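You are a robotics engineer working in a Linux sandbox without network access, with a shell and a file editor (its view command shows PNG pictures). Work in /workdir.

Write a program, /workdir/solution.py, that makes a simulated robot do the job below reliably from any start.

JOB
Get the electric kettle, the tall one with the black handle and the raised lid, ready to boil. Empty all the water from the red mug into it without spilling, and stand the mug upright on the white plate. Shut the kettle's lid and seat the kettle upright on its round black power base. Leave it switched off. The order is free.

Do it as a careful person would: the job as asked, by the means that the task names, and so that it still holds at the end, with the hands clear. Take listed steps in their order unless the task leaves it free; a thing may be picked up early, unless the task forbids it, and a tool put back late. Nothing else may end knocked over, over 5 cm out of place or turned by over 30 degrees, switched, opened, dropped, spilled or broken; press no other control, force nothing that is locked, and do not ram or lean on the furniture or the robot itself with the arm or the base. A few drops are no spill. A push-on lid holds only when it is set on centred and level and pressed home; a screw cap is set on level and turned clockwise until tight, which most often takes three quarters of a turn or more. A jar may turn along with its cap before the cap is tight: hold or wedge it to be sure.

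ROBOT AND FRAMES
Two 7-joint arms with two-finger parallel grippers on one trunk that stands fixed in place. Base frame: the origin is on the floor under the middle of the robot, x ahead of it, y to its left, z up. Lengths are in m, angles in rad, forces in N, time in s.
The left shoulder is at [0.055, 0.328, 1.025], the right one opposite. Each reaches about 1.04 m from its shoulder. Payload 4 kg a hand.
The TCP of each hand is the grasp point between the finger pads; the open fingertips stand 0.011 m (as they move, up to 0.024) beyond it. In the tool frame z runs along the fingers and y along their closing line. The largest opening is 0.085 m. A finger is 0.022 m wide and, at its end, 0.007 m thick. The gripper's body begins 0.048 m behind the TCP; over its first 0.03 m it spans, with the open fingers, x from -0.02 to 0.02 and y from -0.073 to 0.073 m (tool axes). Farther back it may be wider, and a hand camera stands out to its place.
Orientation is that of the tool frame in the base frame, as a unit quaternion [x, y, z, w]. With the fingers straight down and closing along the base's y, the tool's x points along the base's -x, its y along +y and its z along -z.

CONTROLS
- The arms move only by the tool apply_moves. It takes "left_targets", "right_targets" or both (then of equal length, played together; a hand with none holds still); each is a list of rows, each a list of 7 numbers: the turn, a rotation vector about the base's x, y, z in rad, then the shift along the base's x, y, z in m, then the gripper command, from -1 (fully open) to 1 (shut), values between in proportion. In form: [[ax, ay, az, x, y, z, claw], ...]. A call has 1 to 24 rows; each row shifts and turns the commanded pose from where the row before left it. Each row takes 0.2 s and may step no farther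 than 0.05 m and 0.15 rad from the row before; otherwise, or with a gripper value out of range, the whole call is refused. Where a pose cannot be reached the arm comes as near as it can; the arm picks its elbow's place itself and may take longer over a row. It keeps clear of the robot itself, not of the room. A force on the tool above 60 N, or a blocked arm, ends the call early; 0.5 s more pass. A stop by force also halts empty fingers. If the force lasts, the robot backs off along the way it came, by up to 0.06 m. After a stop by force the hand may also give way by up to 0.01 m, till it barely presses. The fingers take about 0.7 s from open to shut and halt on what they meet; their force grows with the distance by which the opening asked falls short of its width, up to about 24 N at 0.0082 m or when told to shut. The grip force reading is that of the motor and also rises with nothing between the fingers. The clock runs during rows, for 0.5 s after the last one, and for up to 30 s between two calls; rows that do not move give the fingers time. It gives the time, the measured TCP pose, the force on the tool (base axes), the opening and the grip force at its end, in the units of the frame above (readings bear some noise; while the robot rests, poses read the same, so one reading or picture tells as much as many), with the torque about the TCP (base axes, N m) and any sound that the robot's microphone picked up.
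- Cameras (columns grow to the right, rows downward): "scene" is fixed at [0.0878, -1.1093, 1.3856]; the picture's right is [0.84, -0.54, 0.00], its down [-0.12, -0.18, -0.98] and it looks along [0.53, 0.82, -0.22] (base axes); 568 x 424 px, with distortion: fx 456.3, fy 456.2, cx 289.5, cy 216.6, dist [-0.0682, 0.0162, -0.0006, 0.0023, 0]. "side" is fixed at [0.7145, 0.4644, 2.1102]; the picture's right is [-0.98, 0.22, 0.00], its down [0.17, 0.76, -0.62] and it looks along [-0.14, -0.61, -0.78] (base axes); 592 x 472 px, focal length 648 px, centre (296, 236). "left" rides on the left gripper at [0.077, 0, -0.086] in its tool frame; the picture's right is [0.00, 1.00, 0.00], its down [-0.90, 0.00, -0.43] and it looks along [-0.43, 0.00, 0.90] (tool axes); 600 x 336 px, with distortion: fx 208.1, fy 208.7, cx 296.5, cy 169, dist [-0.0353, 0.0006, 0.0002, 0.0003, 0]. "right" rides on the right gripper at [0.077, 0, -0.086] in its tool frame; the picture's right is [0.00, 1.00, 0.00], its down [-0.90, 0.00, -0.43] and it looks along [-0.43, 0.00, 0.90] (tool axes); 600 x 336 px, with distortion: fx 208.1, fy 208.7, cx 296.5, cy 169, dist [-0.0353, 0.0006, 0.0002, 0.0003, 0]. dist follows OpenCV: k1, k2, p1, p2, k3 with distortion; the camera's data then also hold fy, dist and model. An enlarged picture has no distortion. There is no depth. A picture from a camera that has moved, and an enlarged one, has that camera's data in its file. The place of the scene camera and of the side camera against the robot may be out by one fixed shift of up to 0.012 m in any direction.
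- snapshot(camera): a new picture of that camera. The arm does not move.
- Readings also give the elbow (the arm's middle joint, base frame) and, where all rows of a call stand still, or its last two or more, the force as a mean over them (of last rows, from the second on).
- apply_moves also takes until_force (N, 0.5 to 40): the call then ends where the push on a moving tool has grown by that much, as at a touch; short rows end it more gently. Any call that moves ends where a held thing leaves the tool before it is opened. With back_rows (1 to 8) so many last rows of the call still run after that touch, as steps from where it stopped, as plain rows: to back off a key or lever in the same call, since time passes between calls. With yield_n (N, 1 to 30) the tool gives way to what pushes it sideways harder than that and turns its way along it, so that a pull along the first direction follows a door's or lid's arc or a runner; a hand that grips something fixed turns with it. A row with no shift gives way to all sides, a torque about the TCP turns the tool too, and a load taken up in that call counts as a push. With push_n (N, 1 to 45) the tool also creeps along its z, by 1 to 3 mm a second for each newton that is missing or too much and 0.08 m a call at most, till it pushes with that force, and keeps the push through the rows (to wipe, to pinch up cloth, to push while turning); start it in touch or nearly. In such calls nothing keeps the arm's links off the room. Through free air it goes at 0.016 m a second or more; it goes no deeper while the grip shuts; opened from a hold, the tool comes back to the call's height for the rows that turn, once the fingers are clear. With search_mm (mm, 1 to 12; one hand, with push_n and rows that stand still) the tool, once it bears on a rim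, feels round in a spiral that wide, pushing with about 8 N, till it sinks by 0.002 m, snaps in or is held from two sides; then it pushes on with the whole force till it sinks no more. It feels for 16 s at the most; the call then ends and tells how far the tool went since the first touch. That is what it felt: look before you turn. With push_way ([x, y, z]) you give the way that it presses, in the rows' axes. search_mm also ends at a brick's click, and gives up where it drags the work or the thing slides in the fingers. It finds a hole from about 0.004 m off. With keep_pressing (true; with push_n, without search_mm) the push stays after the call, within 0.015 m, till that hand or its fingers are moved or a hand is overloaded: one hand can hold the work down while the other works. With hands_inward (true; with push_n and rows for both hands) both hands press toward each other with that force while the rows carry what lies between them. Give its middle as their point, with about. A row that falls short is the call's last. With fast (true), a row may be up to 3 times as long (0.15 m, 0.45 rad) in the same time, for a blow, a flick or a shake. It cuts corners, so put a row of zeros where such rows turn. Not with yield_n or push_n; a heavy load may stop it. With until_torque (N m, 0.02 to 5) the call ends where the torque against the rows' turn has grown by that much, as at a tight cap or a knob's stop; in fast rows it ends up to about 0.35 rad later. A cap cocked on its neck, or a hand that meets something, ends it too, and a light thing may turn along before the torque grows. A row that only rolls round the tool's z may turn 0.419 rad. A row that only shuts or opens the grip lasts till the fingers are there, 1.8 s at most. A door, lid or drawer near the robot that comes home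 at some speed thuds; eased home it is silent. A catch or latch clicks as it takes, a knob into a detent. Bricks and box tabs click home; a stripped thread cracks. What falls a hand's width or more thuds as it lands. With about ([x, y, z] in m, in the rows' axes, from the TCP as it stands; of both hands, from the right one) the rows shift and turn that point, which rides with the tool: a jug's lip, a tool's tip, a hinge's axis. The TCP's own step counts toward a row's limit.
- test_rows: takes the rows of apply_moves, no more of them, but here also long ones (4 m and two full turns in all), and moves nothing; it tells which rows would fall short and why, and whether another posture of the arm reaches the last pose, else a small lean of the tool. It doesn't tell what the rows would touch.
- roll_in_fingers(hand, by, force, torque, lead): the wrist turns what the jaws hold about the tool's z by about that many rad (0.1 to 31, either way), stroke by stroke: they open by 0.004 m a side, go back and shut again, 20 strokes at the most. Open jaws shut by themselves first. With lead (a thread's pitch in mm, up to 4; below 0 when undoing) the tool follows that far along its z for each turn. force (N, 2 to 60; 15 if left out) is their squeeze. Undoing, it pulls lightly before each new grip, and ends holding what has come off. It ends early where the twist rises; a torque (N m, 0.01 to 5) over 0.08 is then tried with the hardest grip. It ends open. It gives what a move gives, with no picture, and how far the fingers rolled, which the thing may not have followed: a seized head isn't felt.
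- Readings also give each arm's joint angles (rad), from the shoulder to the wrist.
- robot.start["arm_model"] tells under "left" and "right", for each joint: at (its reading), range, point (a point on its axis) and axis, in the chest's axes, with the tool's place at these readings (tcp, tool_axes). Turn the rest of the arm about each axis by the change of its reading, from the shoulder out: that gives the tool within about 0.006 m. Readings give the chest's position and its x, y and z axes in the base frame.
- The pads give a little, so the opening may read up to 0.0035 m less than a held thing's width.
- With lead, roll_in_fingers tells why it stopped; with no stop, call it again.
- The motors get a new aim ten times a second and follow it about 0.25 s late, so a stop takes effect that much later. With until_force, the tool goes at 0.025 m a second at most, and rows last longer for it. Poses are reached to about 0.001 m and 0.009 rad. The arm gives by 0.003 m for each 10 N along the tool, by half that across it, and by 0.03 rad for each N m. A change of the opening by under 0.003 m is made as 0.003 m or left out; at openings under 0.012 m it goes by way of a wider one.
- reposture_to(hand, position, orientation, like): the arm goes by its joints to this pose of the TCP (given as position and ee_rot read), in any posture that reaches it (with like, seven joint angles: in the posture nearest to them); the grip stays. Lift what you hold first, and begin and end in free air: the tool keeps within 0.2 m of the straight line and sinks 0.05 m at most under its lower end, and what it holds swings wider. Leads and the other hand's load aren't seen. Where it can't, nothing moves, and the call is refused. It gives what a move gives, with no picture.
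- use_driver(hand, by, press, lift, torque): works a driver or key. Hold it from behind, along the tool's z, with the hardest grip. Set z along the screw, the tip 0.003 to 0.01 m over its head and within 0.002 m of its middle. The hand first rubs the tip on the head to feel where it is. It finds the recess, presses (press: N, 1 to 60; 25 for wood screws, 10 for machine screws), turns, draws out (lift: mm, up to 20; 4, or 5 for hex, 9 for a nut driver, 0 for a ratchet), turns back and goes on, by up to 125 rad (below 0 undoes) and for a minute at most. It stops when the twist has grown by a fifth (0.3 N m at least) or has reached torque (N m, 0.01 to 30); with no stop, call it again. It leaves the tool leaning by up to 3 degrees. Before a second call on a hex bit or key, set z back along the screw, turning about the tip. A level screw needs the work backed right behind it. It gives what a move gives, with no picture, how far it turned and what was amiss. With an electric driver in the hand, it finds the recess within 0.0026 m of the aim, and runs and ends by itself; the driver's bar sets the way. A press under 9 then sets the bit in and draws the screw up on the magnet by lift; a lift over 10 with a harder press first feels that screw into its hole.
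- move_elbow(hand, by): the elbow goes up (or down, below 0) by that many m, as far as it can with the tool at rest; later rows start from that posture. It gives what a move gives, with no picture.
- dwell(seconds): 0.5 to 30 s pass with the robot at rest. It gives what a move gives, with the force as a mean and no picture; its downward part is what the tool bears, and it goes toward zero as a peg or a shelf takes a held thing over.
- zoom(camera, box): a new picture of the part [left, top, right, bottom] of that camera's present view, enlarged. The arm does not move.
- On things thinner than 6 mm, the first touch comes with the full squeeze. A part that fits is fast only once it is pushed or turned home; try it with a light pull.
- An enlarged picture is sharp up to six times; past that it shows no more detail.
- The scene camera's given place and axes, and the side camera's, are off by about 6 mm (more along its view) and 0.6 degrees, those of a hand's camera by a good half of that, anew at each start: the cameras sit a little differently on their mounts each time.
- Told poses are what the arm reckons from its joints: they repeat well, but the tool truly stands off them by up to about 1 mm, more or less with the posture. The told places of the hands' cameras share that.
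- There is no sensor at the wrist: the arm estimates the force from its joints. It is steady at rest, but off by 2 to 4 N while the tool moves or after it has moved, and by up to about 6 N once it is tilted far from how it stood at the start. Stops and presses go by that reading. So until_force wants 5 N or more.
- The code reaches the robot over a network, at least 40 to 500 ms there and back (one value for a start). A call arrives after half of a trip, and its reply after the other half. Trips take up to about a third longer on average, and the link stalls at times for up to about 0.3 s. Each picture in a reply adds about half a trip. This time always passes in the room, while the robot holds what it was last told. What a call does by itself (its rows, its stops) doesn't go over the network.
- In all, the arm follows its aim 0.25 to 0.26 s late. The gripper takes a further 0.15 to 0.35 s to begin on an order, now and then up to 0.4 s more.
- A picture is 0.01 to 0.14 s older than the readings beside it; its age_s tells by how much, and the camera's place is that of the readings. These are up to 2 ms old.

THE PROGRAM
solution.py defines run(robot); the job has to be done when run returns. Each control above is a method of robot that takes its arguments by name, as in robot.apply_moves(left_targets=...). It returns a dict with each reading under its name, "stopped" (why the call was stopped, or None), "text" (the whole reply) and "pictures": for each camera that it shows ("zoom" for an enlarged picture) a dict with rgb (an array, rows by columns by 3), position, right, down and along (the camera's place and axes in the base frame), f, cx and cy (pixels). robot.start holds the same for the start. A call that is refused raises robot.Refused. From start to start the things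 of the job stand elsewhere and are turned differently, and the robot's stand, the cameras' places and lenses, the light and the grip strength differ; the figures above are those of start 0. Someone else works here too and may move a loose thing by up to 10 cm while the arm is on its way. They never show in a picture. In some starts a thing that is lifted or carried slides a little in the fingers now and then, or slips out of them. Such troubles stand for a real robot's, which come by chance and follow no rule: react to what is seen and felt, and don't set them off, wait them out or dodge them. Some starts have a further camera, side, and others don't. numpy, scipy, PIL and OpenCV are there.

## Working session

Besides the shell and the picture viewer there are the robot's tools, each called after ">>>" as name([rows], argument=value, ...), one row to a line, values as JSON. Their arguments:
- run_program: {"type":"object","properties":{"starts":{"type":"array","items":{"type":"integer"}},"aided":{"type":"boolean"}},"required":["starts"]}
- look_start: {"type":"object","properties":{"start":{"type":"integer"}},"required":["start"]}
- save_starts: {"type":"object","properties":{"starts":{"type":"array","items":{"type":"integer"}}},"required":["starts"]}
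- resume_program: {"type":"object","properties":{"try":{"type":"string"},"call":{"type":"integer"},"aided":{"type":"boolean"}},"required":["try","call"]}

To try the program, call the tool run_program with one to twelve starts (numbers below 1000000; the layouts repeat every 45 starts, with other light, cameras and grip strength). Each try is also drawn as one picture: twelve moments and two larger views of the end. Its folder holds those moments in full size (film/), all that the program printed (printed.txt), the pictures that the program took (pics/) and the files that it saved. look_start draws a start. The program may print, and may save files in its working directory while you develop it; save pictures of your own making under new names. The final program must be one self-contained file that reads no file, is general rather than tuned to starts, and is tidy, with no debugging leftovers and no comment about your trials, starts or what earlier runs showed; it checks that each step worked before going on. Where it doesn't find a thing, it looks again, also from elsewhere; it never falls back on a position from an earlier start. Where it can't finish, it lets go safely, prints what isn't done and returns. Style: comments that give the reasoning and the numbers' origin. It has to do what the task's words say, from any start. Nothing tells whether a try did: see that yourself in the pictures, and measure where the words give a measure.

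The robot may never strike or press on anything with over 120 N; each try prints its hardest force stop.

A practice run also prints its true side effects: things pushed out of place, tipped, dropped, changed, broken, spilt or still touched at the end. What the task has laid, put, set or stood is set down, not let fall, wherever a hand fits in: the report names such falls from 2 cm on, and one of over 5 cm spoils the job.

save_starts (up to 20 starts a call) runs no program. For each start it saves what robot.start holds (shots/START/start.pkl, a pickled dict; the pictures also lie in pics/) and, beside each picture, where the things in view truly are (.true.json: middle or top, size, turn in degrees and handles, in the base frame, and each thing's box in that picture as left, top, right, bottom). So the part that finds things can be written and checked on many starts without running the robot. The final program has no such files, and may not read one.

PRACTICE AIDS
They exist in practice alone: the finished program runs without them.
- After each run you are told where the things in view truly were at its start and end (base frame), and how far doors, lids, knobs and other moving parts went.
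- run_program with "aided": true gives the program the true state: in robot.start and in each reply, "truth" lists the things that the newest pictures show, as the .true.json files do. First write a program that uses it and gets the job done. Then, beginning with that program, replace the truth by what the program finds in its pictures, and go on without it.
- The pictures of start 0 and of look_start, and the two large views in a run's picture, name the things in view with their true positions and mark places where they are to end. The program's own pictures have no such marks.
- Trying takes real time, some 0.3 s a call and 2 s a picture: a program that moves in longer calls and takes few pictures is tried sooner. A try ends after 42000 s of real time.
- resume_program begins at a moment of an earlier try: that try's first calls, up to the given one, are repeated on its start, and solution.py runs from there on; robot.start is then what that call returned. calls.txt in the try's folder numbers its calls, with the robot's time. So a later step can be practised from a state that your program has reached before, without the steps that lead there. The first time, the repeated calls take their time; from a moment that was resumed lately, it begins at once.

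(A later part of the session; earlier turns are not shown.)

```bash
cd /workdir && ls -la src dev && wc -l src/*.py
```

```text
dev:
total 128
drwxr-xr-x  2 agent agent 4096 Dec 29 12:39 .
drwxr-xr-x 10 agent agent 4096 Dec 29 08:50 ..
-rw-r--r--  1 agent agent 1048 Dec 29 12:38 acc.py
-rw-r--r--  1 agent agent 1946 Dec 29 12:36 aid.py
-rw-r--r--  1 agent agent 2499 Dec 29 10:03 aid_eyes.py
-rwxr-xr-x  1 agent agent  148 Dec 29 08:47 build.sh
-rw-r--r--  1 agent agent 3832 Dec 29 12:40 data.py
-rw-r--r--  1 agent agent 1255 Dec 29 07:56 e1.py
-rw-r--r--  1 agent agent 1779 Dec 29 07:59 e2.py
-rw-r--r--  1 agent agent 1694 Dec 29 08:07 e3.py
-rw-r--r--  1 agent agent  440 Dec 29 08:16 e4.py
-rw-r--r--  1 agent agent  544 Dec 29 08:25 e5.py
-rw-r--r--  1 agent agent 2361 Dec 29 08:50 e6.py
-rw-r--r--  1 agent agent  522 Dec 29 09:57 e7.py
-rw-r--r--  1 agent agent  357 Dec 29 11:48 e8.py
-rw-r--r--  1 agent agent 1017 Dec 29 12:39 fing.py
-rw-r--r--  1 agent agent  588 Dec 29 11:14 g1.py
-rw-r--r--  1 agent agent  732 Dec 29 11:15 g2.py
-rw-r--r--  1 agent agent 1177 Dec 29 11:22 g3.py
-rw-r--r--  1 agent agent 1519 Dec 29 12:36 lay.py
-rw-r--r--  1 agent agent 5470 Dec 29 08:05 lib0.py
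-rw-r--r--  1 agent agent  864 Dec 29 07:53 mont.py
-rw-r--r--  1 agent agent  812 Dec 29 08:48 pdbg.py
-rw-r--r--  1 agent agent  545 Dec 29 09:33 pm.py
-rw-r--r--  1 agent agent 1787 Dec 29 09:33 ptest.py
-rw-r--r--  1 agent agent  884 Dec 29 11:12 ptest2.py
-rw-r--r--  1 agent agent  357 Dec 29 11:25 quick.py
-rw-r--r--  1 agent agent 4596 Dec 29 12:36 shape.py
-rw-r--r--  1 agent agent 1034 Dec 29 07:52 tab.py
-rw-r--r--  1 agent agent 1337 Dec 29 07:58 util.py

src:
total 80
drwxr-xr-x  2 agent agent  4096 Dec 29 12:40 .
drwxr-xr-x 10 agent agent  4096 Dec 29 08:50 ..
-rw-r--r--  1 agent agent  4988 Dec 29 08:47 a_geometry.py
-rw-r--r--  1 agent agent  7965 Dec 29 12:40 b_things.py
-rw-r--r--  1 agent agent 10695 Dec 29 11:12 c_arm.py
-rw-r--r--  1 agent agent 15019 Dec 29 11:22 d_plan.py
-rw-r--r--  1 agent agent  2373 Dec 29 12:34 e_camera.py
-rw-r--r--  1 agent agent  8128 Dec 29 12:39 f_fit.py
-rw-r--r--  1 agent agent 13400 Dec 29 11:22 h_job.py
  158 src/a_geometry.py
  182 src/b_things.py
  211 src/c_arm.py
  253 src/d_plan.py
   48 src/e_camera.py
  135 src/f_fit.py
  300 src/h_job.py
 1287 total
```

```bash
cd /workdir && cat src/a_geometry.py src/b_things.py
```

```text
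"""Empty the red mug into the kettle, stand it on the plate, shut the lid and seat the kettle.

The things are found with the hand cameras, by fitting their measured shapes to the pictures.
The right hand does the work; the left one watches, and helps where it reaches better.
Every move is picked from many candidates with a model of the arm and of what stands around.
Lengths are in m and angles in rad. A pose is a 4 x 4 matrix in the base frame.
"""
from collections import namedtuple

import cv2
import numpy as np
from scipy.optimize import least_squares
from scipy.spatial import ConvexHull
from scipy.spatial.transform import Rotation

DEG = np.pi / 180
UP = np.array([0.0, 0.0, 1.0])
COUNTER = 0.92  # height of the worktop


class Failed(Exception):
    """A step cannot be finished; the message says why."""


# ---------------------------------------------------------------- geometry

def norm(v):
    return np.sqrt(np.einsum("...i,...i", v, v))


def unit(v):
    v = np.asarray(v, float)
    return v / (norm(v)[..., None] + 1e-12)


def wrap(angle):
    return (angle + np.pi) % (2 * np.pi) - np.pi


def heading(azimuth):
    return np.stack([np.cos(azimuth), np.sin(azimuth), np.zeros_like(azimuth)], -1)


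def bearing(v):
    return np.arctan2(v[..., 1], v[..., 0])


def pose(place=(0, 0, 0), turn=(0, 0, 0)):
    """Poses from places and rotation vectors."""
    place, turn = np.broadcast_arrays(np.asarray(place, float), np.asarray(turn, float))
    out = np.zeros(place.shape[:-1] + (4, 4))
    matrices = Rotation.from_rotvec(turn.reshape(-1, 3).copy()).as_matrix()
    out[..., :3, :3] = matrices.reshape(place.shape + (3,))
    out[..., :3, 3] = place
    out[..., 3, 3] = 1
    return out


def standing(place, yaw=0.0):
    return pose(place, np.multiply.outer(yaw, UP))


def aimed(place, azimuth, pitch):
    """The tool pointing along an azimuth and pitched down, with its camera on top."""
    level = pose(turn=np.pi * unit([1, 0, 1]))
    return standing(place, azimuth) @ pose(turn=np.multiply.outer(pitch, [0, 1, 0])) @ level


def origin(frame):
    return frame[..., :3, 3]


def yaw_of(frame):
    return bearing(frame[..., :3, 0])


def tilt_of(frame):
    return np.arccos(np.clip(frame[..., 2, 2], -1, 1))


def inverse(frame):
    return np.linalg.inv(frame)


def apply(frame, points):
    """Points (n x 3) of a frame, or of each of many frames, in the base frame."""
    return points @ np.swapaxes(frame[..., :3, :3], -1, -2) + frame[..., None, :3, 3]


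def shifted(frame, by):
    return pose(by) @ frame


def backed(tool, by):
    return tool @ pose([0, 0, -by])


def turned(frame, about, turn):
    about = np.asarray(about, float)
    return pose(about, turn) @ pose(-about) @ frame


def turn_between(first, last):
    change = last[..., :3, :3] @ np.swapaxes(first[..., :3, :3], -1, -2)
    return Rotation.from_matrix(change.reshape(-1, 3, 3)).as_rotvec().reshape(change.shape[:-1])


def line(first, last, steps):
    """Poses on the straight way from first (left out) to last, along a new last list axis."""
    first, last = np.broadcast_arrays(first, last)
    part = np.linspace(0, 1, steps + 1)[1:, None]
    out = pose(turn=turn_between(first, last)[..., None, :] * part) @ first[..., None, :, :]
    out[..., :3, 3] = origin(first)[..., None, :] + (origin(last) - origin(first))[..., None, :] * part
    return out


def route(keys, steps):
    """Straight legs through key poses, the first one included."""
    keys = np.broadcast_arrays(*keys)
    legs = [line(a, b, n) for a, b, n in zip(keys, keys[1:], steps)]
    return np.concatenate([keys[0][..., None, :, :]] + legs, -3)


def choices(*values):
    """All combinations of the values, as one flat array for each."""
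    return [grid.ravel() for grid in np.meshgrid(*values, indexing="ij")]


def circle(radius, height, count):
    return radius * heading(np.arange(count) * 2 * np.pi / count) + height * UP


def resampled(corners, step):
    """Points at even steps along a polyline."""
    run = np.r_[0, np.cumsum(norm(np.diff(corners, axis=0)))]
    at = np.linspace(0, run[-1], int(run[-1] / step) + 2)
    return np.column_stack([np.interp(at, run, column) for column in corners.T])


def spheres(centres, radius):
    centres = np.asarray(centres, float).reshape(-1, 3)
    return np.column_stack([centres, np.full(len(centres), radius)])


def to_polyline(points, corners):
    nearest = np.inf
    for a, b in zip(corners, corners[1:]):
        along = np.clip((points - a) @ (b - a) / ((b - a) @ (b - a)), 0, 1)
        nearest = np.minimum(nearest, norm(points - a - along[..., None] * (b - a)))
    return nearest


def to_cylinder(points, radius, low, high):
    """Signed distance to a solid cylinder round the z axis."""
    out = np.hypot(points[..., 0], points[..., 1]) - radius
    over = np.maximum(low - points[..., 2], points[..., 2] - high)
    return np.hypot(np.maximum(out, 0), np.maximum(over, 0)) + np.minimum(np.maximum(out, over), 0)


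# ---------------------------------------------------------------- edges
# An edge is a row of numbers: a point, the edge's direction there, a direction that leads out across
# it, its cue, and whether it shows only as part of the thing's outline.

# What the colour does on the way out across an edge, as weights of red, green and blue.
RED, WHITE, DARK, ANY = range(4)
CUES = np.array([[-0.8, 0.4, 0.4], [0, -0.5, -0.5], [1.3, 0.3, -0.6], [0, 0, 0]])
SPACING = 0.005


def edges(points, along, outward, cue, outline):
    return np.column_stack([points, along, outward, np.full((len(points), 2), [cue, outline])])


def ring(radius, height, cue, outline=False):
    outward = circle(1, 0, int(2 * np.pi * radius / SPACING))
    return edges(radius * outward + height * UP, np.cross(UP, outward), outward, cue, outline)


def flanks(wall, eye, cue):
    """The two lines along which a round wall (rows of height and radius) turns away from the eye."""
    z, radius = resampled(wall, SPACING).T
    slope = np.gradient(radius, z)
    half = np.arccos(np.clip((radius + slope * (eye[2] - z)) / norm(eye[:2]), -1, 1))
    seen = (half > 0.3) & (half < np.pi - 0.3)
    z, radius, slope, half = (np.tile(column[seen], 2)[:, None] for column in (z, radius, slope, half))
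    outward = heading(bearing(eye) + half[:, 0] * np.repeat([1, -1], seen.sum()))
    return edges(radius * outward + z * UP, UP + slope * outward, outward, cue, True)


def tube(corners, thick, wide, eye, cue, outline):
    """The two sides of a handle in the x-z plane, whose oval section has these half axes."""
    middle = resampled(corners, SPACING)
    along = unit(np.gradient(middle, axis=0))
    across = unit(np.cross(along, eye - middle))
    scale = np.array([thick, wide, thick])
    offset = scale * unit(scale * across)
    return np.vstack([edges(middle + side * offset, along, side * across, cue, outline) for side in (1, -1)])


def placed(rows, frame):
    turn = frame[:3, :3].T
    return np.column_stack([apply(frame, rows[:, :3]), rows[:, 3:6] @ turn, rows[:, 6:9] @ turn, rows[:, 9:]])


# ---------------------------------------------------------------- the things
# Sizes are measured on enlarged pictures. Each thing's frame lies in the middle of its foot,
# with z up and x toward its handle. REACH is the radius of a ball round its middle that holds all
# of it; AROUND is how much free worktop is counted on beside it.

class Thing:
    def __init__(self):
        self.pose = None

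    @property
    def place(self):
        return origin(self.pose)

    @property
    def middle(self):
        return self.place + self.pose[:3, 2] * self.HEIGHT / 2

    def distance(self, points):
        """Signed distance of points in the base frame to the thing."""
        return self.solid((points - self.place) @ self.pose[:3, :3])


class Mug(Thing):
    name = "mug"
    RADIUS, HEIGHT, REACH, AROUND = 0.039, 0.095, 0.09, 0.09
    HANDLE = np.array([[0.041, 0, 0.073], [0.0463, 0, 0.081], [0.053, 0, 0.083], [0.0624, 0, 0.0786],
                       [0.070, 0, 0.068], [0.072, 0, 0.0575], [0.0696, 0, 0.0475], [0.0633, 0, 0.036],
                       [0.056, 0, 0.0265], [0.047, 0, 0.0204], [0.0395, 0, 0.014]])
    GRIP, SKEW, SHORT, PITCHES = np.array([0.0695, 0, 0.056]), 100 * DEG, 0.007, (25, 18, 35)
    GAP, WIDTH = 0.024, 0.013

    def solid(self, points):
        return np.minimum(to_cylinder(points, self.RADIUS, 0, self.HEIGHT), to_polyline(points, self.HANDLE) - 0.0045)

    def edges(self, eye):
        wall = np.array([[0.007, 0.0381], [0.09, 0.0399]])
        return np.vstack([ring(0.0382, 0.0966, WHITE), ring(0.0381, 0.006, RED, True), flanks(wall, eye, RED),
                          tube(self.HANDLE, 0.0046, 0.0072, eye, RED, True)])

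    def hull(self):
        wall = [circle(self.RADIUS - 0.004, z, 14) for z in np.linspace(0.004, self.HEIGHT - 0.004, 5)]
        return np.vstack([spheres(wall, 0.005), spheres(resampled(self.HANDLE, 0.015), 0.007)])


class Kettle(Thing):
    name = "kettle"
    RADIUS, HEIGHT, REACH, AROUND = 0.0675, 0.215, 0.23, 0.12
    WALL = np.array([[0.014, 0.067], [0.05, 0.0675], [0.10, 0.0657], [0.165, 0.0603], [0.215, 0.055]])  # z, radius
    HANDLE = np.array([[0.060, 0, 0.207], [0.092, 0, 0.2045], [0.105, 0, 0.197], [0.1124, 0, 0.182],
                       [0.115, 0, 0.073], [0.108, 0, 0.059], [0.096, 0, 0.051], [0.070, 0, 0.0454]])
    GRIP, SKEW, SHORT, PITCHES = np.array([0.1135, 0, 0.15]), 94 * DEG, 0.003, (40, 30, 50, 20)
    GAP, WIDTH = 0.046, 0.026
    SWITCH = np.array([[0.070, 0, 0.022], [0.108, 0, 0.023]])
    SPOUT = np.array([[-0.052, 0, 0.195], [-0.062, 0, 0.211]])
    HINGE = np.array([0.0595, 0, 0.219])
    KNOB = np.array([-0.016, 0, 0.026])  # its top, from the middle of the lid
    RAISED = 82 * DEG

    def __init__(self):
        super().__init__()
        self.lid = self.RAISED

    def lid_frame(self):
        """The middle of the lid in the kettle's frame; z is the lid's outer side."""
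        return pose(self.HINGE, [0, self.lid, 0]) @ pose([-0.057, 0, 0])

    def solid(self, points):
        on_lid = apply(inverse(self.lid_frame()), points)
        return np.minimum.reduce([
            to_cylinder(points, np.interp(points[..., 2], *self.WALL.T), 0, self.HEIGHT),
            to_polyline(points, self.HANDLE) - 0.013,
            to_polyline(points, self.SWITCH) - 0.011,
            to_polyline(points, self.SPOUT) - 0.007,
            np.maximum(to_cylinder(on_lid, 0.057, -0.002, 0.007), -0.047 - on_lid[..., 0]),  # cut off at the spout
            to_cylinder(on_lid - self.KNOB, 0.012, -0.02, 0)])

    def edges(self, eye):
        lid = ring(0.057, 0, ANY)
        return np.vstack([
            ring(0.0538, self.HEIGHT, DARK), ring(0.0565, self.HEIGHT, WHITE),  # the bright rim
            ring(0.0567, 0.201, ANY), ring(0.0607, 0.165, ANY),  # the chrome band
            ring(0.0668, 0.014, ANY), flanks(self.WALL, eye, ANY), tube(self.HANDLE, 0.0098, 0.0164, eye, ANY, False),
            placed(lid[lid[:, 0] > -0.043], self.lid_frame())])

    def hull(self):
        wall = [circle(radius - 0.011, z, 12) for z, radius in self.WALL]
        rest = np.vstack([resampled(self.HANDLE, 0.03), self.SWITCH, self.SPOUT])
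        return np.vstack([spheres(wall, 0.013), spheres(rest, 0.013)])


class Plate(Thing):
    name = "plate"
    RADIUS, HEIGHT, REACH, AROUND = 0.1, 0.0208, 0.1, 0.03
    FLOOR = 0.0065

    def solid(self, points):
        return to_cylinder(points, self.RADIUS, 0, self.HEIGHT)

    def edges(self, eye):
        return ring(0.0997, self.HEIGHT, WHITE)


class Base(Thing):
    name = "power base"
    RADIUS, HEIGHT, REACH, AROUND = 0.078, 0.023, 0.08, 0.02
    FLOOR = 0.016

    def solid(self, points):
        return to_cylinder(points, self.RADIUS, 0, self.HEIGHT)

    def edges(self, eye):
        return np.vstack([ring(0.0774, 0.0226, DARK, True), ring(0.078, 0.002, DARK, True), ring(0.067, 0.0158, ANY)])

    def seat(self):
        return standing(apply(self.pose, self.FLOOR * UP[None])[0])


class Fingers(Thing):
    """The light strips on top of a hand's open pads. They show where its camera truly sits."""
    TOP, INNER, OUTER, ROOT = 0.011, 0.0442, 0.0494, -0.0261

    def __init__(self, arm):
        self.pose = arm.pose

    def solid(self, points):
        return np.ones(points.shape[:-1])

    def edges(self, eye):
        parts = []
        for side in (-1, 1):
            for across, outward in ((self.INNER, -side), (self.OUTER, side)):
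                points = np.linspace([self.TOP, side * across, self.ROOT + 0.004], [self.TOP, side * across, -0.003], 24)
                parts.append(edges(points, [UP] * 24, [[0, outward, 0]] * 24, WHITE, False))
            points = np.linspace([self.TOP, side * 0.046, self.ROOT], [self.TOP, side * 0.048, self.ROOT], 12)
            parts.append(edges(points, [[0, 1, 0]] * 12, [-UP] * 12, WHITE, False))
        return np.vstack(parts)
```

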